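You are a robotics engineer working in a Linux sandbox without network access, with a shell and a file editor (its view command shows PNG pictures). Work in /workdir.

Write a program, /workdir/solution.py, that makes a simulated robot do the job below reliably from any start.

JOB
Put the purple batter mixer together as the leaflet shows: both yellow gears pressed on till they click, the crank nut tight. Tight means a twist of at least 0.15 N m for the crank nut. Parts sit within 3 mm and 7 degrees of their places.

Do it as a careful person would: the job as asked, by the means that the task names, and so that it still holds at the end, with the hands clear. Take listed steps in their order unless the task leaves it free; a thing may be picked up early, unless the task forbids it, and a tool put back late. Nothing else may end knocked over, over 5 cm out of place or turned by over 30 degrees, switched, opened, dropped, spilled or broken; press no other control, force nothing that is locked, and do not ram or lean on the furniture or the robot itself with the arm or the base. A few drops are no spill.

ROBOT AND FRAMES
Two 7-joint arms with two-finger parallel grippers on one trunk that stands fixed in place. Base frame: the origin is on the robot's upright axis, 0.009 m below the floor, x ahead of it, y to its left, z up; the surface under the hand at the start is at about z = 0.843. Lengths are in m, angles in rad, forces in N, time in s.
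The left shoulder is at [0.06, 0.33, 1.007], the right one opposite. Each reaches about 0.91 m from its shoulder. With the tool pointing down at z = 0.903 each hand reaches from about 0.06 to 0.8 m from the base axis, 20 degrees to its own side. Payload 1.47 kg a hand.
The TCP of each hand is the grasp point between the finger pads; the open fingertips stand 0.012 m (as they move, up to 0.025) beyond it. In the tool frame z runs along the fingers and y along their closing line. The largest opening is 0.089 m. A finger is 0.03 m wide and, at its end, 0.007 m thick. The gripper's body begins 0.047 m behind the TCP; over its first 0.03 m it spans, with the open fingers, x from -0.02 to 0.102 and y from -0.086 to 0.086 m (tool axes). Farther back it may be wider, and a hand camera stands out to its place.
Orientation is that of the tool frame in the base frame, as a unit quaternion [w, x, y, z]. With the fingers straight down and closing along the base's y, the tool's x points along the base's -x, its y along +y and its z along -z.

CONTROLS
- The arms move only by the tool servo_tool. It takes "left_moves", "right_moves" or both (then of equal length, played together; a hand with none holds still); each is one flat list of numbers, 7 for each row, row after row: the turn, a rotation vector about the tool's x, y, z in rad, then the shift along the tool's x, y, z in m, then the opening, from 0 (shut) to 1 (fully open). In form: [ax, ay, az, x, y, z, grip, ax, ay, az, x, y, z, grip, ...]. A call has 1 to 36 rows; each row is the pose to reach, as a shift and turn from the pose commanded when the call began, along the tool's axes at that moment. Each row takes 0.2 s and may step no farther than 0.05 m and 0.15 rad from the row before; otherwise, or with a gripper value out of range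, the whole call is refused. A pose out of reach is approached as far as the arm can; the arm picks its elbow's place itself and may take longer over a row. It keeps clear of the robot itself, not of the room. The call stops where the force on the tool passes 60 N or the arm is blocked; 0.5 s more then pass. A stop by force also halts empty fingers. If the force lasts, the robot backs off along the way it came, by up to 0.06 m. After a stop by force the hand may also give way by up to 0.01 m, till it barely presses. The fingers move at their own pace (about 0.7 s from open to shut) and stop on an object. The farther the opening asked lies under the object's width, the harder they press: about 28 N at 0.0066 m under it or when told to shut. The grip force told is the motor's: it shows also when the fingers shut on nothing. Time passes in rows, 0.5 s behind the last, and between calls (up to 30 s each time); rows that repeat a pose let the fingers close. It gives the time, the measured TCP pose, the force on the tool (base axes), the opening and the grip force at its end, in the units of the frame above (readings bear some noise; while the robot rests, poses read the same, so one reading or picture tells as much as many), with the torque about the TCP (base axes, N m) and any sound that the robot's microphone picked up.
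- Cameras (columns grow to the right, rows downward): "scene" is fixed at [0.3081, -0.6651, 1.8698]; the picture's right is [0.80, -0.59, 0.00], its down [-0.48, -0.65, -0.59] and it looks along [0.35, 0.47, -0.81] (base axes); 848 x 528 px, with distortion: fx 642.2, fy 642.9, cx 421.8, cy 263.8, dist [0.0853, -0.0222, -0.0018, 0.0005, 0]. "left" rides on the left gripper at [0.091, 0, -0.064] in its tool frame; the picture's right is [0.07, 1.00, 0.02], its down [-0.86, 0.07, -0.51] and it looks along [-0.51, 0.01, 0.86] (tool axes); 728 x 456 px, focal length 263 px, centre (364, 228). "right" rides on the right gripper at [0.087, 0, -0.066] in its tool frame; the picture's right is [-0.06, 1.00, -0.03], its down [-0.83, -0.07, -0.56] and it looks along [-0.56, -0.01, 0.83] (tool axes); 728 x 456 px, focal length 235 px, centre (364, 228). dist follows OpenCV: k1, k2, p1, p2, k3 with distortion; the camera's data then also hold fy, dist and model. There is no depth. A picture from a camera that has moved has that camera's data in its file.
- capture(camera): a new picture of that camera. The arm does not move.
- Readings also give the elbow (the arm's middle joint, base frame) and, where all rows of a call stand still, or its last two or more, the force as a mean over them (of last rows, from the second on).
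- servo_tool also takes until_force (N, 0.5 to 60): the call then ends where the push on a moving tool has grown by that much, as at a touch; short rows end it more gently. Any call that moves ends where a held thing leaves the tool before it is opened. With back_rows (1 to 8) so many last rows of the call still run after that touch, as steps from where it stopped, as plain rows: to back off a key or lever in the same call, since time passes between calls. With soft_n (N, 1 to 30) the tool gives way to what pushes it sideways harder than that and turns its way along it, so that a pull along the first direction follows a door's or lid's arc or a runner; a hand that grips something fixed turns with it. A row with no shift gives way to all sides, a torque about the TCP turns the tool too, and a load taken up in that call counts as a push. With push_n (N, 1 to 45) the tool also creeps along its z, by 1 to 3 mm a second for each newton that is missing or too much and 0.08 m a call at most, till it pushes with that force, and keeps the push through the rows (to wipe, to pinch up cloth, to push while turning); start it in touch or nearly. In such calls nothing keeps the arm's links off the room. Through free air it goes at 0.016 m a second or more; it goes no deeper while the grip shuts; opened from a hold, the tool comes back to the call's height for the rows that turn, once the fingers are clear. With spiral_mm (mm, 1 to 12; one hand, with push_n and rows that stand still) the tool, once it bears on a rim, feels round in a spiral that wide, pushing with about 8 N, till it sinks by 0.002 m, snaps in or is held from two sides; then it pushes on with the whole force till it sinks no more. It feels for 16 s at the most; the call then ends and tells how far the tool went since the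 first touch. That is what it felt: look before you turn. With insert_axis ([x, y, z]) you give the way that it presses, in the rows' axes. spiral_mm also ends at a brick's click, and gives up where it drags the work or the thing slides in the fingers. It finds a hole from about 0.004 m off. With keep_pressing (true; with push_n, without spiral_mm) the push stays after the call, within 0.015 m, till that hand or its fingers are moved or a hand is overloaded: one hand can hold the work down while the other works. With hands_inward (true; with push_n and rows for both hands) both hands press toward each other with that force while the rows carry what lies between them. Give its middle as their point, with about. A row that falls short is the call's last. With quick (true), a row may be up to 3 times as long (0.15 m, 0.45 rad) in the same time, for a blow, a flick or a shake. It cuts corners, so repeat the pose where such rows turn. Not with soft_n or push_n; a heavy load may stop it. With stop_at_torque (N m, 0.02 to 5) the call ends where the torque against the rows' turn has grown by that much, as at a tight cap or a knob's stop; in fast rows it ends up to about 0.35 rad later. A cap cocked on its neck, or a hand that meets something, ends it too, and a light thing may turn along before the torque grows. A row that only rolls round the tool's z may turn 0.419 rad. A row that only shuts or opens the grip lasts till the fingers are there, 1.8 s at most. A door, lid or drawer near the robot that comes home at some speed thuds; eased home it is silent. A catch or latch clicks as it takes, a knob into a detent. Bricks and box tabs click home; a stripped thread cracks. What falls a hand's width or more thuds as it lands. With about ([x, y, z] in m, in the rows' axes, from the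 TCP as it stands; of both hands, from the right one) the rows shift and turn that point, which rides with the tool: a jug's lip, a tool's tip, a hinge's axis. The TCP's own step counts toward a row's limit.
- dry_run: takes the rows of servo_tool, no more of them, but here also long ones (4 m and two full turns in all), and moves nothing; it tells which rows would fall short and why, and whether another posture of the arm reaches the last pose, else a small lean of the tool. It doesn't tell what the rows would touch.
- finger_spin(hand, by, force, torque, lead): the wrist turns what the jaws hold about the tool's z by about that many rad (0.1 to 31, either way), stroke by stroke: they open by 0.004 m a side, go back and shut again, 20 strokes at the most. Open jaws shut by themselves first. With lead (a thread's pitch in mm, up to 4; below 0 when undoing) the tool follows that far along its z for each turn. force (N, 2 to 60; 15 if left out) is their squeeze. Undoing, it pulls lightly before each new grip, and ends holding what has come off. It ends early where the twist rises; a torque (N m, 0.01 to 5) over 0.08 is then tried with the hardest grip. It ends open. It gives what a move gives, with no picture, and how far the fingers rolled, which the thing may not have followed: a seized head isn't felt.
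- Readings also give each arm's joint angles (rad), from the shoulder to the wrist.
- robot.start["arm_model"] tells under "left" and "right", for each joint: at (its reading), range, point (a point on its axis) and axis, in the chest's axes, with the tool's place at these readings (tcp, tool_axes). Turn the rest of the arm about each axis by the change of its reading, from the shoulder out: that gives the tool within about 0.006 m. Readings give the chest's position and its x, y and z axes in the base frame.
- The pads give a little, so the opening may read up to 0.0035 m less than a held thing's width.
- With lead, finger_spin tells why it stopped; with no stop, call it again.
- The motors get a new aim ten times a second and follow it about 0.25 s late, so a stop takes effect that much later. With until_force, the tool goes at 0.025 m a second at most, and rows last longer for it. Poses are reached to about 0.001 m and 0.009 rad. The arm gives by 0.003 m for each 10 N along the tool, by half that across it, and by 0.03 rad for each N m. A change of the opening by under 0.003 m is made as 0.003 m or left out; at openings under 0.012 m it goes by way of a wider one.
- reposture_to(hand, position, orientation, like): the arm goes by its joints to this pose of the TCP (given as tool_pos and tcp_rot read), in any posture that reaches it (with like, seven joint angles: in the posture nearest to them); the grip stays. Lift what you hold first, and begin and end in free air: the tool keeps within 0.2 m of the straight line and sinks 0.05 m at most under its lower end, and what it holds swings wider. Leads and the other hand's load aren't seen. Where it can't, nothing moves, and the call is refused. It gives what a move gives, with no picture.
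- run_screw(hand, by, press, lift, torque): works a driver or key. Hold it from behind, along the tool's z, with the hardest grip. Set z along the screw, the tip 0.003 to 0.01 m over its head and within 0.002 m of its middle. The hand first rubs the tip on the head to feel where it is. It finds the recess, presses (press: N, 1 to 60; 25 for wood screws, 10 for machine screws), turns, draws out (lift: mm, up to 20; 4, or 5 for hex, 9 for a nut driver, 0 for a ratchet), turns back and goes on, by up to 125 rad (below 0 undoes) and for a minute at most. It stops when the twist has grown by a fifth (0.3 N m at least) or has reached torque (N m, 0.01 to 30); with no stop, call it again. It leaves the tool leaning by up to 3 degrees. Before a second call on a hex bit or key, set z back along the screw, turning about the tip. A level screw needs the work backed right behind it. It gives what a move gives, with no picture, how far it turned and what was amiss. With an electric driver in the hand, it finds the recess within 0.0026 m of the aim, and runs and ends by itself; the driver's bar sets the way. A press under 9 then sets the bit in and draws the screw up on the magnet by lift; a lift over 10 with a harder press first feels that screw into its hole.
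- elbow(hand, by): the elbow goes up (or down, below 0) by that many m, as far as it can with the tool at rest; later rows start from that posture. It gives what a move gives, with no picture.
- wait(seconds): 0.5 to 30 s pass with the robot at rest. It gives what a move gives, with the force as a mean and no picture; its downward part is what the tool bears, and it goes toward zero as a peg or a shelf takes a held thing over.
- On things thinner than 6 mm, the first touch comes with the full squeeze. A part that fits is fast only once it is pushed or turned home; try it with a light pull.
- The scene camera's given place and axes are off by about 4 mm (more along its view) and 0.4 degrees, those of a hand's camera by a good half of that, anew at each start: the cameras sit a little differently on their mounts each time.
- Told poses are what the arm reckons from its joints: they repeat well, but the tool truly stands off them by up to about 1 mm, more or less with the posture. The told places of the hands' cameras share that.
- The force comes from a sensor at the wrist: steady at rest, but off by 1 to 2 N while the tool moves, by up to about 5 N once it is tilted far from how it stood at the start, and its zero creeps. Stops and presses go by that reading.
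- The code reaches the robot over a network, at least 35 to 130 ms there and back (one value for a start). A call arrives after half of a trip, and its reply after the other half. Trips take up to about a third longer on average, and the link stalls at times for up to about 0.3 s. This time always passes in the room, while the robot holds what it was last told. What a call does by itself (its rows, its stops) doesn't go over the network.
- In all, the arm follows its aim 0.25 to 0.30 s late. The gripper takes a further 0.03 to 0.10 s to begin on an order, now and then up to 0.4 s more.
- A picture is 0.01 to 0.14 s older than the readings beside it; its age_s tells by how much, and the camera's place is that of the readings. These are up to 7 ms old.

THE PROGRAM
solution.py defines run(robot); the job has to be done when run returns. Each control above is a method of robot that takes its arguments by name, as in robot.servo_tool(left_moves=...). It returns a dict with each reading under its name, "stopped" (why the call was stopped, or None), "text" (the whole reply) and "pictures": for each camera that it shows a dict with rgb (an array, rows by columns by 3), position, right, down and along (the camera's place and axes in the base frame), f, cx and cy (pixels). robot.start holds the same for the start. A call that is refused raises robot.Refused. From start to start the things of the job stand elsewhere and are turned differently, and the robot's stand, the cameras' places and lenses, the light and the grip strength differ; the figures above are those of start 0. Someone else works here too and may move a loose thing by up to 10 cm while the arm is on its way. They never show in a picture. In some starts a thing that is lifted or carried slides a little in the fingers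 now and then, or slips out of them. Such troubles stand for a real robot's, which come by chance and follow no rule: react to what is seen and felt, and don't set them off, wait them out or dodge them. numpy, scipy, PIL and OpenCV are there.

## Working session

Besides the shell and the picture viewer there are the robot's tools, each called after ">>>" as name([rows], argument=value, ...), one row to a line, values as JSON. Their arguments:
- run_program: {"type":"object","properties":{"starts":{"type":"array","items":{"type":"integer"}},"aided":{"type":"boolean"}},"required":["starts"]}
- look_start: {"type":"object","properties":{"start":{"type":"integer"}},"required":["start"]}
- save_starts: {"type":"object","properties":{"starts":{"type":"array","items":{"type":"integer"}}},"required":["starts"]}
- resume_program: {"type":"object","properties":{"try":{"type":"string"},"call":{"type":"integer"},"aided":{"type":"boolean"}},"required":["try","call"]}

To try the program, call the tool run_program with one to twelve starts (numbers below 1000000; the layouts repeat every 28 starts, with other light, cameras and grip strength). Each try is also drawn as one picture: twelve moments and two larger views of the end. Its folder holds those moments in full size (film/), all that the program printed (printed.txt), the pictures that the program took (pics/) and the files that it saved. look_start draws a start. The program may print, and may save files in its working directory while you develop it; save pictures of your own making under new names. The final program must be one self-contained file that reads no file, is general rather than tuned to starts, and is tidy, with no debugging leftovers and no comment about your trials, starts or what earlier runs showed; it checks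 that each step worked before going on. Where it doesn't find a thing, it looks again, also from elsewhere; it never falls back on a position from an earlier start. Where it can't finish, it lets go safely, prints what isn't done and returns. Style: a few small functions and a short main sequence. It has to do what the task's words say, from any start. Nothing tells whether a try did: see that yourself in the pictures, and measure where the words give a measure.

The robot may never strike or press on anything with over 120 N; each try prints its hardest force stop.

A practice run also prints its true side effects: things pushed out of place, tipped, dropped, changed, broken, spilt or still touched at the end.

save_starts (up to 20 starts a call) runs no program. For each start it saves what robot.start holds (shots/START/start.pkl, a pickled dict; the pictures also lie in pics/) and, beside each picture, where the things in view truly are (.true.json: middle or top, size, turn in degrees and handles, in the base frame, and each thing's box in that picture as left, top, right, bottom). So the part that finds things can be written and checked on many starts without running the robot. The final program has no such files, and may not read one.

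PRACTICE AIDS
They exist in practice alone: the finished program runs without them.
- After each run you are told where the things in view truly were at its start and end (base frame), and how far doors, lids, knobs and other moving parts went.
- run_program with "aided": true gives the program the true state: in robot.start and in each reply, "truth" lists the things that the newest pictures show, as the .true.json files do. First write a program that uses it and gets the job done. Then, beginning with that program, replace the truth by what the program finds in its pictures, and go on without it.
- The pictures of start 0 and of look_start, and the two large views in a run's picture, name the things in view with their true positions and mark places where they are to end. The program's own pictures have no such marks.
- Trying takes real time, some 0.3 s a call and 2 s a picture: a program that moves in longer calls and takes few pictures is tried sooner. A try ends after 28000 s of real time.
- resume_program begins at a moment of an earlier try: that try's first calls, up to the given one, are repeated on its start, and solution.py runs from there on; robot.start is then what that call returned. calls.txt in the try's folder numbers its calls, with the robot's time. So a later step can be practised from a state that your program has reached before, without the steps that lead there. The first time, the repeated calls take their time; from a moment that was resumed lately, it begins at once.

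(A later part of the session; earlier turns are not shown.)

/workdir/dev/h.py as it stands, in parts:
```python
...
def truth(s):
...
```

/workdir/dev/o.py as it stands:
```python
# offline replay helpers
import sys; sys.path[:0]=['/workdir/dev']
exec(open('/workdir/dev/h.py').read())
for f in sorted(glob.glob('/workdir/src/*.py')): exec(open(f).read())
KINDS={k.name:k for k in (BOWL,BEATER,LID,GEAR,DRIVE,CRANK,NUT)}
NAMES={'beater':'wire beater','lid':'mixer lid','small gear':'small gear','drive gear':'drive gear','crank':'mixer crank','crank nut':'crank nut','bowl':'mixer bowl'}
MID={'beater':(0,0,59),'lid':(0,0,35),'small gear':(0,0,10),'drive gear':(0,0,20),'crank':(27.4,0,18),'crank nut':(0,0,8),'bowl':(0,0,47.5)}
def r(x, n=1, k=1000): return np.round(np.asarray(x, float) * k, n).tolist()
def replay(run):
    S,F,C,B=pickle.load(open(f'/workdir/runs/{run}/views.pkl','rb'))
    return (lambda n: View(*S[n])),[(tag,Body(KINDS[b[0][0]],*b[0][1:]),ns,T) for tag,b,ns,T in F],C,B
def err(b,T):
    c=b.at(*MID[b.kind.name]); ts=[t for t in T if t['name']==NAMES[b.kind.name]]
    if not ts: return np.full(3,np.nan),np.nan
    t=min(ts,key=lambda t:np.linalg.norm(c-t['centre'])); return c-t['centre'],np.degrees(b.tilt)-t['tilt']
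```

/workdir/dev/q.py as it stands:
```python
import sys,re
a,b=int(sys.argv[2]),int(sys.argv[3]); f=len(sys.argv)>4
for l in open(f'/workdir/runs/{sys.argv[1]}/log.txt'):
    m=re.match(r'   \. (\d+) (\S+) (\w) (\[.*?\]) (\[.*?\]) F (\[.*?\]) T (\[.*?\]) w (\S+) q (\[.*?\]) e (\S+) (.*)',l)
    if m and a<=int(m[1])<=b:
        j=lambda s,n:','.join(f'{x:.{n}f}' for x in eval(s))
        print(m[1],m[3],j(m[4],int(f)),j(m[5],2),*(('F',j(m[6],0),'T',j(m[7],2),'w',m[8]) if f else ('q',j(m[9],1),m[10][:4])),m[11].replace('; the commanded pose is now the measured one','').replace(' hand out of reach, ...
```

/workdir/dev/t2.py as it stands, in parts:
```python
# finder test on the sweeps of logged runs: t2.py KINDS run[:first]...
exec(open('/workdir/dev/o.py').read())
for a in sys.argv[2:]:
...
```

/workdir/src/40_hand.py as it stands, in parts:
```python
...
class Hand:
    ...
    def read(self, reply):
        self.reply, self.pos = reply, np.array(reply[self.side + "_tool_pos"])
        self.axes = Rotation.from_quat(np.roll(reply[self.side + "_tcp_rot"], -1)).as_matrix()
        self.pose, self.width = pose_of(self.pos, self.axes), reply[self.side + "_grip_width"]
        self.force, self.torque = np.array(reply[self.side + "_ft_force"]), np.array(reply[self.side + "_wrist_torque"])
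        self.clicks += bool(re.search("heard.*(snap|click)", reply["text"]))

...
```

```bash
cd /workdir && cat > dev/y.py <<'E'
exec(open('/workdir/dev/o.py').read())
for run in sys.argv[1:]:
    Vn,F,C,B=replay(run)
    for tag,b,ns,T in F[-9:]:
        if tag!='held': print(run,tag,ns,[(t['name'].split()[-1],t['yaw'],round(t['centre'][2]*1000,1)) for t in T if t['name'] in('mixer crank','drive gear','mixer lid','mixer bowl','crank nut')])
E
python3 dev/y.py 024_start21 024_start19 021_start8 021_start0; python3 dev/q.py 024_start21 574 590; sed -n '583,587p' runs/024_start21/calls.txt | cut -c1-400
```

```text
024_start21 part [67, 68, 69] [('bowl', 82.0, 892.0), ('lid', -96.0, 968.0), ('gear', -6.0, 969.0), ('crank', -71.0, 863.0), ('nut', 23.0, 853.0)]
024_start21 mixer [70, 71, 72] [('bowl', 82.0, 892.0), ('lid', -96.0, 968.0), ('gear', -6.0, 969.0), ('crank', -96.0, 1037.0), ('nut', 23.0, 853.0)]
024_start21 part [73, 74, 75] [('bowl', 82.0, 892.0), ('lid', -96.0, 968.0), ('gear', -7.0, 969.0), ('crank', -97.0, 990.0), ('nut', 23.0, 853.0)]
024_start21 part [76, 77, 78] [('bowl', 82.0, 892.0), ('lid', -96.0, 968.0), ('gear', -7.0, 969.0), ('crank', -97.0, 990.0), ('nut', 23.0, 853.0)]
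024_start21 mixer [79, 80, 81] [('bowl', 82.0, 892.0), ('lid', -96.0, 968.0), ('gear', -7.0, 969.0), ('crank', -97.0, 990.0), ('nut', -51.0, 1032.0)]
024_start21 mixer [82, 83, 84] [('bowl', 81.0, 892.0), ('lid', -97.0, 968.0), ('gear', -18.0, 969.0), ('crank', -109.0, 990.0), ('nut', 132.0, 998.0)]
024_start19 part [142, 143, 144] [('bowl', -93.0, 749.0), ('lid', 89.0, 816.0), ('gear', 89.0, 817.0), ('crank', -65.0, 723.0), ('nut', 59.0, 714.0)]
024_start19 part [145, 146, 147] [('bowl', -93.0, 749.0), ('lid', 89.0, 816.0), ('gear', 89.0, 817.0), ('crank', -102.0, 723.0), ('nut', 59.0, 714.0)]
024_start19 mixer [148, 149, 150] [('bowl', -93.0, 749.0), ('lid', 89.0, 816.0), ('gear', 89.0, 817.0), ('crank', -91.0, 877.0), ('nut', 59.0, 714.0)]
024_start19 part [151, 152, 153] [('bowl', -93.0, 749.0), ('lid', 89.0, 816.0), ('gear', 89.0, 817.0), ('crank', -91.0, 835.0), ('nut', 59.0, 714.0)]
024_start19 part [154, 155, 156] [('bowl', -93.0, 749.0), ('lid', 89.0, 816.0), ('gear', 89.0, 817.0), ('crank', -91.0, 835.0), ('nut', 167.0, 714.0)]
024_start19 mixer [157, 158, 159] [('bowl', -93.0, 749.0), ('lid', 89.0, 816.0), ('gear', 89.0, 817.0), ('crank', -91.0, 835.0), ('nut', 88.0, 873.0)]
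024_start19 mixer [160, 161, 162] [('bowl', -93.0, 749.0), ('lid', 86.0, 816.0), ('gear', 80.0, 817.0), ('crank', -101.0, 835.0), ('nut', -64.0, 842.0)]
021_start8 part [58, 59, 60] [('bowl', 135.0, 763.0), ('lid', -45.0, 832.0), ('gear', -103.0, 738.0), ('crank', -24.0, 736.0), ('nut', 131.0, 727.0)]
021_start8 mixer [61, 62, 63] [('bowl', 135.0, 763.0), ('lid', -45.0, 832.0), ('gear', 136.0, 898.0), ('crank', -24.0, 736.0), ('nut', 131.0, 727.0)]
021_start8 part [64, 65, 66] [('bowl', 135.0, 763.0), ('lid', -45.0, 832.0), ('gear', 135.0, 833.0), ('crank', -24.0, 736.0), ('nut', 131.0, 727.0)]
021_start8 mixer [67, 68, 69] [('bowl', 135.0, 763.0), ('lid', -45.0, 832.0), ('gear', 135.0, 833.0), ('crank', -44.0, 896.0), ('nut', 131.0, 727.0)]
021_start8 part [70, 71, 72] [('bowl', 135.0, 763.0), ('lid', -45.0, 832.0), ('gear', 136.0, 833.0), ('crank', -44.0, 852.0), ('nut', 131.0, 727.0)]
021_start8 mixer [73, 74, 75] [('bowl', 135.0, 763.0), ('lid', -45.0, 832.0), ('gear', 136.0, 833.0), ('crank', -44.0, 852.0), ('nut', 59.0, 893.0)]
021_start0 mixer [64, 65, 66] [('bowl', -98.0, 890.0), ('lid', 83.0, 965.0), ('gear', -8.0, 1034.0), ('crank', 83.0, 861.0), ('nut', -93.0, 851.0)]
021_start0 part [67, 68, 69] [('bowl', -98.0, 890.0), ('lid', 83.0, 965.0), ('gear', -8.0, 966.0), ('crank', 83.0, 861.0), ('nut', -93.0, 851.0)]
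021_start0 part [70, 71, 72] [('bowl', -98.0, 890.0), ('lid', 83.0, 965.0), ('gear', -8.0, 966.0), ('crank', 48.0, 861.0), ('nut', -93.0, 851.0)]
021_start0 mixer [73, 74, 75] [('bowl', -98.0, 890.0), ('lid', 83.0, 965.0), ('gear', -8.0, 966.0), ('crank', 83.0, 1032.0), ('nut', -93.0, 851.0)]
021_start0 part [76, 77, 78] [('bowl', -98.0, 890.0), ('lid', 83.0, 965.0), ('gear', -7.0, 966.0), ('crank', 83.0, 986.0), ('nut', -93.0, 851.0)]
021_start0 mixer [79, 80, 81] [('bowl', -98.0, 890.0), ('lid', 83.0, 965.0), ('gear', -7.0, 966.0), ('crank', 83.0, 986.0), ('nut', 162.0, 1029.0)]
574 l 587,101,1016 -3.09,-0.01,-0.00 q -0.0,0.4,0.5,1.5,-0.2,1.3,-2.6 1.26 
575 l 587,103,1017 -3.09,-0.00,-0.00 q -0.0,0.4,0.5,1.5,-0.2,1.4,-2.6 1.26 
576 l 588,103,1016 -3.09,-0.00,-0.00 q -0.0,0.4,0.5,1.5,-0.2,1.4,-2.6 1.26 
577 l 587,100,1018 -0.36,0.00,-0.01 q 0.3,0.3,0.2,1.4,-0.1,1.3,0.1 1.26 
578 l 588,103,1018 2.29,-0.00,-0.00 q 0.5,0.3,-0.1,1.5,0.1,1.3,2.7 1.26 
579 l 588,103,1018 2.28,-0.00,-0.00 q 0.5,0.3,-0.1,1.5,0.0,1.3,2.7 1.26 
580 l 588,103,1018 2.28,-0.01,-0.00 q 0.5,0.3,-0.1,1.5,0.1,1.3,2.7 1.26 
581 l 587,102,1018 1.05,0.00,-0.01 q 0.4,0.3,0.0,1.5,-0.0,1.3,1.5 1.26 ['stopped in row 28 (left hand): the torque grew by the amount asked']
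582 l 587,102,1018 1.05,0.01,-0.01 q 0.4,0.3,0.0,1.5,-0.0,1.3,1.5 1.26 
583 l 587,102,1017 1.06,0.00,-0.02 q 0.4,0.3,0.0,1.5,-0.0,1.3,1.5 1.26 
584 l 587,103,1017 1.06,0.01,-0.03 q 0.4,0.3,0.0,1.5,-0.0,1.3,1.5 1.27 
585 l 588,102,1015 0.75,0.01,-0.01 q 0.4,0.3,0.0,1.5,-0.0,1.3,1.2 1.26 ['stopped in row 28 (left hand): the torque grew by the amount asked']
586 l 588,103,1014 0.75,0.01,-0.01 q 0.4,0.3,0.0,1.5,-0.0,1.3,1.2 1.26 
587 l 588,102,1044 0.75,0.01,-0.01 q 0.4,0.3,0.0,1.4,-0.0,1.4,1.2 1.26 
588 l 588,103,1053 0.75,0.01,-0.01 q 0.4,0.3,0.0,1.4,-0.0,1.4,1.2 1.26 
589 l 517,98,1053 0.75,0.01,-0.01 q 0.4,0.1,0.1,1.7,-0.0,1.3,1.2 1.29 
590 l 518,98,1053 0.75,0.01,-0.01 q 0.4,0.1,0.1,1.7,-0.0,1.4,1.2 1.29 
583 1167.5 s servo_tool
584 1169.5 s servo_tool
585 1178.7 s servo_tool
586 1179.9 s servo_tool
587 1181.3 s servo_tool
```

View /workdir/runs/024_start21/film.png

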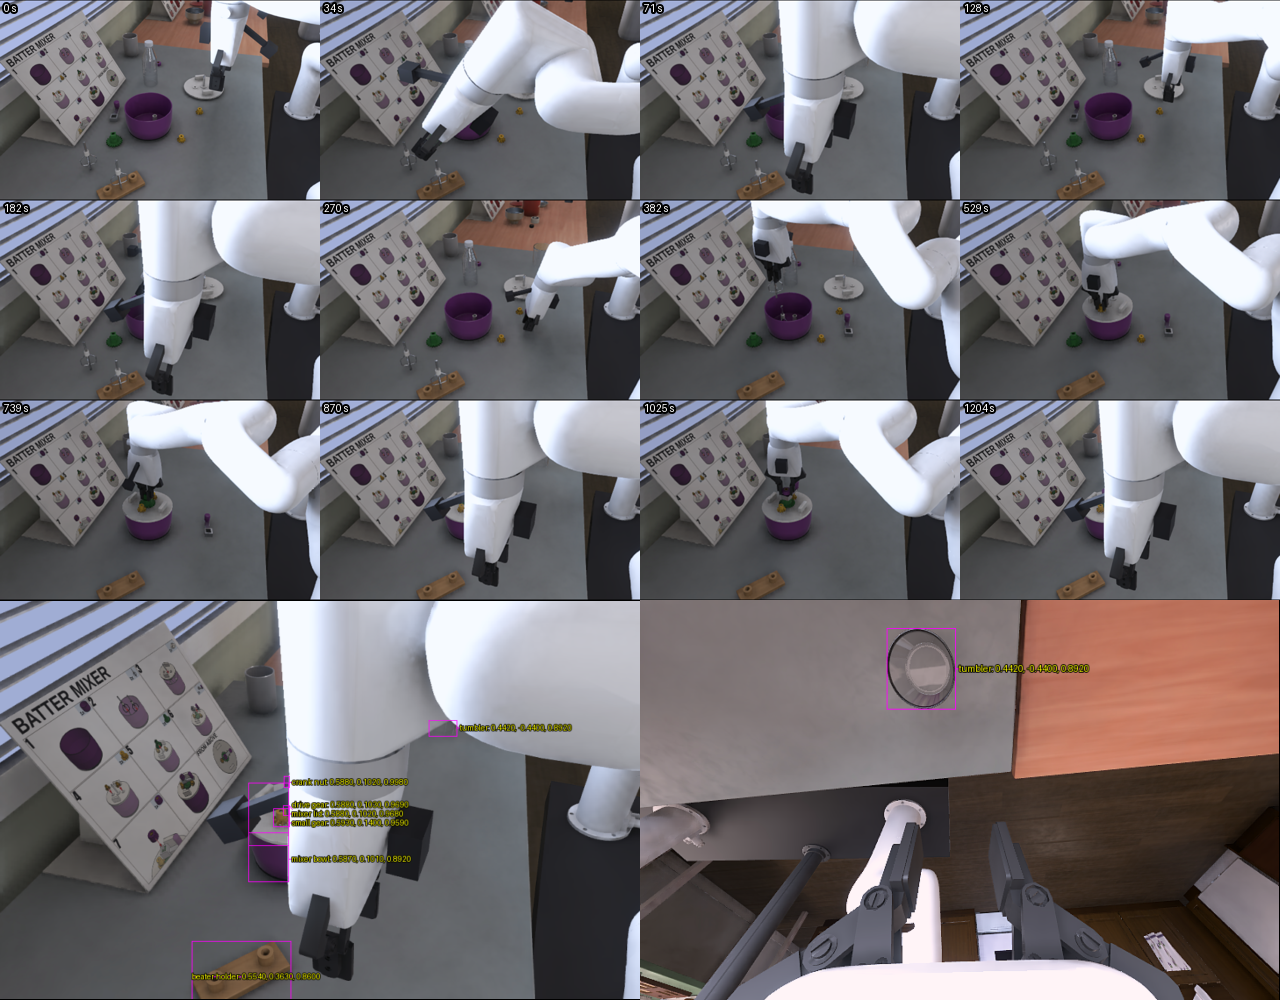

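```bash
cd /workdir; cat dev/x_nut.py; python3 dev/y.py 023_start8 022_start8; grep -v '^   \.' runs/023_start8/log.txt | cut -c1-220 | head -60
```

```text
def setup(robot):
    S = pickle.load(open('/workdir/shots/8/start.pkl', 'rb')); robot.start['arm_model'] = S['arm_model']
    bench = Bench(robot); hand = min(bench.hands, key=lambda h: h.pos[2]); hand.grip = 0
    run = {True: '021_start8', False: '021_start10'}[hand.side == 'left']
    F = pickle.load(open(f'/workdir/runs/{run}/views.pkl', 'rb'))[1]
    bench.mixer = Body(BOWL, *[f for f in F if f[0] == 'mixer'][-1][1][0][1:]); bench.table = bench.mixer.pos[2]; bench.done = STEPS[:7]
    nut = STEPS[7].goal(bench.mixer); hand.load = nut._replace(pos=nut.pos + 0.0064 * UP); hand.tare = hand.force
    return bench, hand


def tell(hand, tag):
    T = {t['name']: t for t in hand.robot.capture(camera=hand.side)['truth']}
    log('X', tag, 'yaw %.1f' % np.degrees(hand.pose[3]), r(hand.pos), 'F', hand.force, 'Tz', hand.torque[2], [(n[-4:], T[n]['yaw'], r(T[n]['centre'][:2], 0)) for n in ('mixer bowl', 'mixer lid') if n in T], T.get('crank nut', {}).get('yaw'))


def run_down(bench, hand, strokes):
    (arc, at), gap = stroke(bench, hand), 0.0064
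    seat = hand.pos[2] - gap
    for k in range(strokes):
        while at <= len(arc) - 22:
            arc[:, 2], before = hand.aim[2], at
            hand.press(7, arc[at + 10::10][:30]); at = np.abs(wrap(arc[:, 3] - hand.aim[3])).argmin()
            gap -= (at - before) * NOTCH / (2 * np.pi) * PITCH * bench.mixer.scale[1]
        reach_back(hand, arc[:at], seat + max(gap, 0)); at = 0
    return arc
X start yaw -72.3 [576.0, 68.9, 886.1] F [ 0.3 -0.1  0.2] Tz 0.02 [('bowl', 135.0, [576.0, 69.0]), (' lid', -45.0, [576.0, 69.0])] 58.0
X down yaw 127.6 [576.7, 68.3, 880.4] F [0.  0.8 0.1] Tz 0.02 [('bowl', 135.0, [577.0, 69.0]), (' lid', -50.0, [577.0, 68.0])] -59.0
X 7 yaw 79.6 [576.8, 67.7, 880.2] F [-1.   1.2  8.3] Tz 0.02 [('bowl', 135.0, [577.0, 68.0]), (' lid', -50.0, [577.0, 68.0])] -107.0
X 7 yaw 59.0 [576.7, 67.6, 880.2] F [-1.3  1.   8.4] Tz 0.03 [('bowl', 135.0, [577.0, 68.0]), (' lid', -50.0, [577.0, 68.0])] -127.0
X 25 yaw 54.7 [576.7, 67.9, 879.9] F [ 1.4 -1.2 24.5] Tz 0.03 [('bowl', 135.0, [578.0, 68.0]), (' lid', -50.0, [577.0, 68.0])] -131.0
X 25 yaw 50.5 [576.6, 67.9, 879.9] F [ 0.5 -0.6 25.9] Tz 0.04 [('bowl', 135.0, [578.0, 68.0]), (' lid', -50.0, [577.0, 68.0])] -136.0
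X 25 yaw 46.4 [576.5, 68.2, 879.6] F [ 0.5 -1.  25.6] Tz 0.04 [('bowl', 135.0, [578.0, 68.0]), (' lid', -50.0, [577.0, 68.0])] -140.0
X 25 yaw 42.5 [576.2, 68.5, 879.5] F [ 2.2 -0.3 25.3] Tz 0.04 [('bowl', 135.0, [578.0, 68.0]), (' lid', -50.0, [577.0, 68.0])] -143.0
X 25 yaw 38.7 [576.2, 68.5, 879.5] F [ 1.9 -0.3 25. ] Tz 0.09 [('bowl', 135.0, [578.0, 68.0]), (' lid', -50.0, [577.0, 68.0])] -147.0
X 25 yaw 34.2 [576.0, 68.6, 879.5] F [ 1.6 -1.3 24.8] Tz 0.1 [('bowl', 135.0, [578.0, 68.0]), (' lid', -50.0, [577.0, 68.0])] -152.0
X 25 yaw 30.1 [576.0, 68.6, 879.4] F [ 2.1 -0.2 24.9] Tz 0.13 [('bowl', 135.0, [577.0, 68.0]), (' lid', -50.0, [577.0, 68.0])] -156.0
X 25 yaw 26.1 [576.0, 68.5, 879.6] F [ 1.6 -0.5 25. ] Tz 0.15 [('bowl', 135.0, [577.0, 68.0]), (' lid', -50.0, [577.0, 68.0])] -159.0
X 25 yaw 22.0 [575.9, 68.6, 879.5] F [ 1.7 -0.5 24.6] Tz 0.17 [('bowl', 135.0, [577.0, 68.0]), (' lid', -50.0, [577.0, 69.0])] -163.0
X 25 yaw 18.0 [575.7, 68.6, 879.4] F [ 1.5 -0.4 25.1] Tz 0.18 [('bowl', 134.0, [577.0, 68.0]), (' lid', -51.0, [577.0, 69.0])] -167.0
X 25 yaw 14.1 [575.8, 68.5, 878.9] F [-0.3  0.4 24.2] Tz 0.36 [('bowl', 134.0, [577.0, 68.0]), (' lid', -51.0, [577.0, 68.0])] -168.0
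X 25 yaw 9.9 [576.0, 68.7, 878.6] F [-0.5  0.5 24.9] Tz 0.44 [('bowl', 134.0, [577.0, 68.0]), (' lid', -52.0, [577.0, 69.0])] -169.0
X 25 yaw 6.2 [575.7, 68.9, 878.4] F [ 0.7 -1.  24. ] Tz 0.51 [('bowl', 134.0, [577.0, 68.0]), (' lid', -54.0, [577.0, 69.0])] -172.0
X 12 yaw 7.6 [576.1, 68.5, 878.4] F [-0.1  1.5 13. ] Tz -0.14 [('bowl', 134.0, [577.0, 68.0]), (' lid', -55.0, [577.0, 69.0])] -170.0
X 12 yaw 10.1 [576.0, 68.6, 878.5] F [ 1.   0.2 12.4] Tz -0.15 [('bowl', 134.0, [577.0, 68.0]), (' lid', -55.0, [577.0, 69.0])] -168.0
X 12 yaw 13.0 [576.1, 68.5, 878.5] F [ 0.6  0.4 12.4] Tz -0.14 [('bowl', 134.0, [577.0, 68.0]), (' lid', -55.0, [577.0, 69.0])] -165.0
X 6 yaw 15.9 [575.8, 67.7, 878.5] F [-0.6  0.   6. ] Tz -0.12 [('bowl', 134.0, [577.0, 68.0]), (' lid', -52.0, [576.0, 68.0])] -162.0
X 6 yaw 18.5 [575.6, 67.5, 878.5] F [-0.5  0.1  6.2] Tz -0.13 [('bowl', 134.0, [577.0, 68.0]), (' lid', -51.0, [576.0, 68.0])] -159.0
X 6 yaw 21.3 [575.6, 67.5, 878.5] F [-0.1 -0.2  6.2] Tz -0.12 [('bowl', 134.0, [577.0, 68.0]), (' lid', -50.0, [576.0, 68.0])] -156.0
X 1 yaw 24.2 [575.7, 68.6, 878.7] F [-1.  0.  2.] Tz -0.02 [('bowl', 134.0, [577.0, 68.0]), (' lid', -47.0, [576.0, 69.0])] -154.0
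X 1 yaw 27.2 [575.8, 68.2, 878.7] F [-0.1 -0.5  1.5] Tz -0.05 [('bowl', 134.0, [577.0, 68.0]), (' lid', -44.0, [576.0, 68.0])] -151.0
X 1 yaw 29.9 [575.9, 68.6, 878.7] F [-0.2 -0.4  0.4] Tz -0.01 [('bowl', 134.0, [577.0, 68.0]), (' lid', -42.0, [576.0, 69.0])] -148.0
X end yaw 29.9 [575.9, 68.5, 906.3] F [-0.1  0.1 -0.3] Tz 0.01 [('bowl', 134.0, [577.0, 68.0]), (' lid', -42.0, [576.0, 69.0])] -148.0
cpu 0.8854343100000001
```

```bash
cd /workdir && grep '^   \. 10[2-5][0-9] ' runs/024_start19/log.txt | sed -E 's/ q \[[^]]*\] e [0-9.]+//' | cut -c5-150 | tail -34
```

```text
 1026 1947.6 l [497.4, 11.2, 864.6] [3.072, -0.01, 0.01] F [0.3, 1.7, 11.9] T [-0.08, 0.01, -0.02] w 25.3 
 1027 1949.6 l [497.4, 11.9, 864.6] [3.072, -0.004, 0.01] F [0.8, -0.1, -0.2] T [-0.16, -0.05, -0.02] w 25.3 
 1028 1950.8 l [497.4, 11.9, 864.6] [3.072, -0.004, 0.01] F [0.5, 0.3, -0.2] T [-0.04, 0.09, -0.02] w 37.3 
 1029 1955.9 l [495.1, 10.9, 864.6] [-0.578, -0.002, 0.008] F [0.5, 0.3, -0.3] T [-0.04, 0.09, -0.02] w 37.3 
 1030 1960.9 l [496.7, 10.6, 864.1] [2.065, -0.001, 0.009] F [0.3, 0.2, -0.5] T [-0.02, 0.06, -0.02] w 37.3 
 1031 1962.1 l [496.6, 10.5, 864.1] [2.065, 0.0, 0.007] F [0.1, 0.3, -0.6] T [-0.03, 0.02, -0.01] w 25.3 
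 1032 1964.1 l [496.4, 10.8, 864.1] [2.065, -0.008, 0.005] F [-0.3, 0.5, 9.4] T [-0.02, 0.12, -0.03] w 25.3 
 1033 1970.7 l [496.0, 13.1, 863.6] [-1.531, 0.007, 0.013] F [1.0, 0.3, 9.5] T [-0.13, 0.24, -0.01] w 25.3 
 1034 1974.1 l [497.4, 11.4, 863.2] [3.068, -0.008, 0.01] F [0.8, 0.3, 10.2] T [-0.04, 0.0, -0.01] w 25.3 
 1035 1976.2 l [497.5, 12.0, 863.5] [3.068, -0.002, 0.01] F [1.0, -0.2, -0.3] T [-0.14, 0.0, -0.01] w 25.3 
 1036 1977.4 l [497.8, 11.7, 863.0] [3.068, -0.002, 0.008] F [0.4, -0.1, -0.4] T [0.02, 0.08, -0.03] w 37.3 
 1037 1982.4 l [495.1, 10.7, 863.6] [-0.569, -0.001, 0.012] F [0.4, 0.1, -0.2] T [-0.01, 0.09, -0.02] w 37.3 
 1038 1987.4 l [496.9, 11.0, 863.8] [2.071, -0.003, 0.01] F [0.4, 0.3, -0.5] T [-0.04, 0.07, -0.02] w 37.3 
 1039 1988.6 l [496.9, 10.8, 863.7] [2.068, -0.003, 0.01] F [0.7, 0.1, -0.2] T [-0.01, 0.08, -0.01] w 25.5 
 1040 1990.6 l [496.7, 10.9, 863.7] [2.068, -0.01, 0.006] F [1.3, 0.4, 9.0] T [-0.06, 0.17, -0.03] w 25.5 
 1041 1997.2 l [495.1, 10.7, 863.2] [0.626, 0.001, 0.004] F [-0.9, 0.9, 9.9] T [-0.03, 0.02, 0.0] w 25.5 
 1042 2004.0 l [495.7, 12.0, 862.7] [-0.813, 0.007, 0.009] F [-1.3, 3.0, 12.4] T [-0.03, 0.08, -0.03] w 25.3 
 1043 2010.7 l [496.8, 11.9, 862.6] [-2.25, -0.008, 0.015] F [0.6, 0.8, 11.1] T [0.01, 0.08, -0.02] w 25.3 
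 1044 2015.7 l [497.3, 10.9, 862.5] [2.976, -0.011, 0.013] F [2.5, -1.0, 9.1] T [-0.13, 0.01, -0.02] w 25.3 
 1045 2017.7 l [497.4, 11.3, 862.5] [2.975, -0.001, 0.01] F [0.9, -0.8, 2.1] T [-0.25, -0.02, -0.03] w 25.3 
 1046 2018.9 l [497.3, 11.7, 861.5] [2.975, -0.001, 0.01] F [0.3, 0.4, -0.5] T [-0.06, 0.06, -0.03] w 37.3 
 1047 2024.3 l [495.5, 11.3, 863.1] [-0.576, -0.004, 0.007] F [0.2, -0.1, -0.4] T [0.02, 0.03, -0.01] w 37.3 
 1048 2029.3 l [496.9, 10.2, 862.8] [2.067, -0.003, 0.01] F [0.3, 0.3, -0.3] T [-0.03, 0.06, -0.03] w 37.3 
 1049 2030.5 l [497.0, 10.2, 862.8] [2.064, -0.003, 0.01] F [0.2, 0.0, -0.4] T [0.01, 0.05, -0.02] w 25.5 
 1050 2032.5 l [496.6, 10.5, 862.7] [2.067, -0.012, 0.004] F [1.1, -0.7, 10.3] T [-0.04, 0.16, -0.03] w 25.5 
 1051 2039.9 l [494.8, 10.8, 862.5] [0.654, 0.003, 0.003] F [0.0, 0.3, 0.3] T [0.0, 0.06, -0.01] w 25.5 ['stopped in row 30 (left hand): the torqu
 1052 2041.9 l [494.7, 10.9, 862.5] [0.654, 0.004, -0.001] F [0.2, 0.1, 8.2] T [0.09, 0.21, -0.02] w 25.5 
 1053 2043.9 l [494.6, 10.9, 862.3] [0.654, 0.009, -0.011] F [-0.2, 1.4, 17.1] T [0.09, 0.17, -0.04] w 25.5 
 1054 2045.9 l [494.4, 11.0, 862.1] [0.654, 0.013, -0.019] F [-0.8, 1.3, 25.1] T [0.1, 0.12, -0.04] w 26.0 
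 1055 2051.0 l [494.6, 10.9, 859.0] [0.485, 0.009, -0.004] F [-0.1, 0.2, 0.0] T [0.04, 0.04, -0.01] w 25.3 ['stopped in row 17 (left hand): the to
 1056 2052.2 l [494.6, 10.9, 858.9] [0.485, 0.009, -0.004] F [0.5, 0.0, -0.2] T [0.01, 0.1, -0.02] w 39.1 
 1057 2053.6 l [495.4, 10.7, 886.0] [0.485, 0.011, -0.007] F [0.2, 0.1, -0.3] T [0.0, 0.05, -0.03] w 39.1 
 1058 2054.5 l [494.6, 11.5, 895.8] [0.485, 0.009, -0.004] F [0.4, 0.0, -0.5] T [0.03, 0.06, -0.03] w 39.1 
 1059 2055.9 l [425.6, 25.0, 895.9] [0.485, 0.011, -0.005] F [0.6, -0.2, -0.1] T [0.04, 0.11, -0.02] w 39.1 
```

```bash
cd /workdir
cat > tmp/a.py <<'E'
exec(open('/workdir/dev/o.py').read())
for s in range(28):
    T=truth(s)
    if 'mixer bowl' not in T or 'wire beater' not in T: continue
    b=T['mixer bowl'][0]; sx,sz=b['size'][0]/150,b['size'][2]/95; tb=b['foot_top_z'][0]
    print(s,r([sx,sz],3),[(t['tilt'],r(t['centre'][2]-tb,0)) for t in T['wire beater'] if t['tilt']>20], 'model %.1f'%(90+np.degrees(np.arctan((15.7-3)*sx/(71*sz)))))
E
python3 tmp/a.py | grep '(' ; grep -E '^(part|held) .*beater' runs/024_start{19,12}/log.txt runs/021_start8/log.txt | cut -d: -f2 | cut -c1-150
```

```text
3 [1.093, 0.853] [(104, 15.0), (104, 15.0)] model 102.9
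4 [1.007, 0.842] [(103, 14.0), (103, 14.0)] model 102.1
5 [1.013, 0.926] [(102, 14.0), (102, 14.0)] model 101.1
6 [0.927, 1.042] [(100, 13.0), (100, 13.0)] model 99.0
8 [0.92, 0.916] [(101, 13.0), (101, 13.0)] model 100.2
12 [1.067, 0.958] [(102, 14.0), (102, 14.0)] model 101.3
13 [0.94, 1.0] [(100, 13.0), (100, 13.0)] model 99.5
14 [0.94, 0.895] [(101, 13.0), (101, 13.0)] model 100.6
16 [1.087, 0.947] [(102, 15.0), (102, 15.0)] model 101.6
17 [0.993, 0.916] [(102, 14.0), (102, 14.0)] model 101.0
18 [1.093, 0.979] [(102, 15.0), (102, 15.0)] model 101.3
19 [0.96, 0.884] [(87, 16.0), (102, 14.0)] model 101.0
20 [0.96, 0.947] [(101, 13.0), (101, 13.0)] model 100.3
22 [0.92, 0.947] [(101, 12.0), (101, 12.0)] model 99.9
24 [0.953, 0.853] [(102, 13.0), (102, 13.0)] model 101.3
25 [1.14, 0.916] [(75, 24.0), (103, 16.0)] model 102.6
27 [1.04, 0.968] [(102, 14.0), (102, 14.0)] model 100.9
part [25, 26, 27] beater at [559.0, 339.0, 717.0] yaw 53 tilt 95 ERR [0.6, 0.2, -3.8] true yaw -122.0 tilt 102 moved [-0.6, 0.6, -0.1] 0.47
part [28, 29, 30] beater at [537.0, 317.0, 718.0] yaw 121 tilt 98 ERR [0.8, 0.3, -3.4] true yaw -50.0 tilt 102 moved [0.0, 0.5, -0.4] 0.60
held 33 beater at [498.0, 46.0, 856.0] yaw 42 tilt 0 ERR [-2.1, 1.1, 5.0] true yaw 179.0 tilt 8 slid [0.3, -0.5, 0.4] [15.6, 0.0, 18.6] 0.33
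part [34, 35, 36] beater at [750.0, 245.0, 723.0] yaw -67 tilt 92 ERR [1.0, -1.7, 0.4] true yaw -67.0 tilt 87 moved [-0.4, -0.1, -0.3] 0.55
part [49, 50, 51] beater at [749.0, 245.0, 722.0] yaw -64 tilt 87 ERR [0.9, -1.6, -1.1] true yaw -68.0 tilt 87 moved [-0.8, 0.1, -1.4] 0.54
part [52, 53, 54] beater at [749.0, 245.0, 722.0] yaw -67 tilt 90 ERR [0.9, -1.9, -1.2] true yaw -68.0 tilt 87 moved [-0.1, -0.2, -0.6] 0.53
part [67, 68, 69] beater at [748.0, 245.0, 723.0] yaw 110 tilt 89 ERR [0.9, -1.0, 0.3] true yaw -68.0 tilt 86 moved [-0.5, 0.4, -0.7] 0.53
part [82, 83, 84] beater at [744.0, 239.0, 718.0] yaw 124 tilt 96 ERR [0.7, -1.2, -3.3] true yaw -61.0 tilt 102 moved [-1.0, -0.1, -2.8] 0.50
part [97, 98, 99] beater at [744.0, 239.0, 721.0] yaw 128 tilt 102 ERR [1.1, -1.5, -0.4] true yaw -61.0 tilt 102 moved [-0.7, -0.7, -0.9] 0.49
part [112, 113, 114] beater at [744.0, 239.0, 719.0] yaw -78 tilt 103 ERR [0.9, -1.3, -1.6] true yaw -61.0 tilt 102 moved [-0.7, 0.2, -3.0] 0.53
held 117 beater at [494.0, -20.0, 881.0] yaw -2 tilt 0 ERR [0.1, -1.0, 0.0] true yaw -52.0 tilt 4 slid [-0.3, -0.1, -0.2] [5.6, 0.1, 3.4] 0.34
part [25, 26, 27] beater at [597.0, 10.0, 762.0] yaw 146 tilt 84 ERR [10.4, 24.3, 6.0] true yaw 138.0 tilt 102 moved [-144.2, -90.8, -2.1] 0.44
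part [28, 29, 30] beater at [762.0, 106.0, 749.0] yaw -41 tilt 81 ERR [-3.4, 36.7, -6.9] true yaw 17.0 tilt 102 moved [147.4, 74.2, -12.2] 0.44
part [31, 32, 33] beater at [740.0, 75.0, 766.0] yaw -28 tilt 84 ERR [-25.1, 6.2, 9.7] true yaw 17.0 tilt 102 moved [135.7, 68.4, 13.0] 0.47
part [46, 47, 48] beater at [748.0, 88.0, 770.0] yaw 172 tilt 74 ERR [-17.0, 19.2, 13.6] true yaw 17.0 tilt 102 moved [142.8, 83.0, 19.2] 0.56
part [61, 62, 63] beater at [597.0, 12.0, 762.0] yaw 158 tilt 83 ERR [10.4, 25.5, 6.4] true yaw 138.0 tilt 102 moved [-144.1, -90.0, -0.1] 0.43
part [64, 65, 66] beater at [719.0, 55.0, 775.0] yaw -59 tilt 75 ERR [-46.5, -13.6, 18.9] true yaw 17.0 tilt 102 moved [105.1, 22.4, 14.5] 0.41
part [67, 68, 69] beater at [751.0, 90.0, 769.0] yaw 167 tilt 74 ERR [-14.2, 21.2, 13.1] true yaw 17.0 tilt 102 moved [145.4, 84.8, 19.1] 0.60
part [82, 83, 84] beater at [765.0, 68.0, 758.0] yaw 2 tilt 105 ERR [-0.4, -1.2, 1.5] true yaw 17.0 tilt 102 moved [10.4, -56.5, -11.2] 0.43
part [85, 86, 87] beater at [742.0, 63.0, 770.0] yaw 15 tilt 75 ERR [-23.4, -5.9, 14.3] true yaw 17.0 tilt 102 moved [136.2, 57.7, 20.4] 0.57
part [100, 101, 102] beater at [596.0, 7.0, 763.0] yaw -33 tilt 92 ERR [8.8, 21.3, 7.2] true yaw 138.0 tilt 102 moved [-145.9, -94.0, -1.4] 0.39
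part [103, 104, 105] beater at [566.0, -41.0, 765.0] yaw -48 tilt 76 ERR [-20.5, -27.0, 8.8] true yaw 138.0 tilt 102 moved [-43.7, -71.4, 5.5] 0.38
part [106, 107, 108] beater at [698.0, 39.0, 768.0] yaw -62 tilt 80 ERR [-66.7, -29.9, 12.4] true yaw 17.0 tilt 102 moved [130.9, 80.5, 2.7] 0.42
part [109, 110, 111] beater at [737.0, 68.0, 765.0] yaw 150 tilt 88 ERR [-27.7, -1.0, 9.2] true yaw 17.0 tilt 102 moved [134.2, 60.4, 11.4] 0.51
part [124, 125, 126] beater at [596.0, 8.0, 764.0] yaw 150 tilt 91 ERR [8.5, 22.2, 7.6] true yaw 138.0 tilt 102 moved [-145.8, -93.0, -0.9] 0.42
part [127, 128, 129] beater at [719.0, 47.0, 770.0] yaw -53 tilt 73 ERR [-46.0, -22.0, 13.6] true yaw 17.0 tilt 102 moved [104.3, 21.5, 10.4] 0.43
part [130, 131, 132] beater at [587.0, -13.0, 756.0] yaw -30 tilt 102 ERR [0.5, 0.9, 0.2] true yaw 138.0 tilt 102 moved [1.2, 0.8, -0.5] 0.46
part [133, 134, 135] beater at [500.0, 14.0, 755.0] yaw 44 tilt 104 ERR [0.1, 0.3, -1.3] true yaw -150.0 tilt 102 moved [0.3, -1.0, -1.6] 0.56
held 138 beater at [736.0, -104.0, 903.0] yaw -177 tilt 0 ERR [0.5, -0.8, -1.0] true yaw 47.0 tilt 2 slid [0.5, -0.3, 0.6] [-6.6, 0.2, -8.5] 0.53
part [25, 26, 27] beater at [615.0, 387.0, 732.0] yaw 56 tilt 100 ERR [0.4, -0.5, -1.4] true yaw -114.0 tilt 101 moved [0.2, -0.2, -1.0] 0.65
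held 30 beater at [598.0, 46.0, 875.0] yaw -120 tilt 0 ERR [0.3, -0.5, -0.0] true yaw 15.0 tilt 1 slid [-0.1, -0.5, -0.1] [3.3, -0.1, 2.0] 0.63
part [31, 32, 33] beater at [750.0, 307.0, 733.0] yaw -69 tilt 100 ERR [0.6, 0.4, -0.5] true yaw -60.0 tilt 101 moved [0.5, 0.2, 1.1] 0.57
part [34, 35, 36] beater at [421.0, -6.0, 731.0] yaw -36 tilt 103 ERR [0.9, 0.6, -2.4] true yaw -23.0 tilt 101 moved [0.8, 0.3, -2.6] 0.69
held 39 beater at [554.0, 92.0, 899.0] yaw -150 tilt 0 ERR [1.1, 1.6, -1.7] true yaw 165.0 tilt 3 slid [0.8, -0.8, 1.0] [10.1, 0.3, 13.3] 0.66
```

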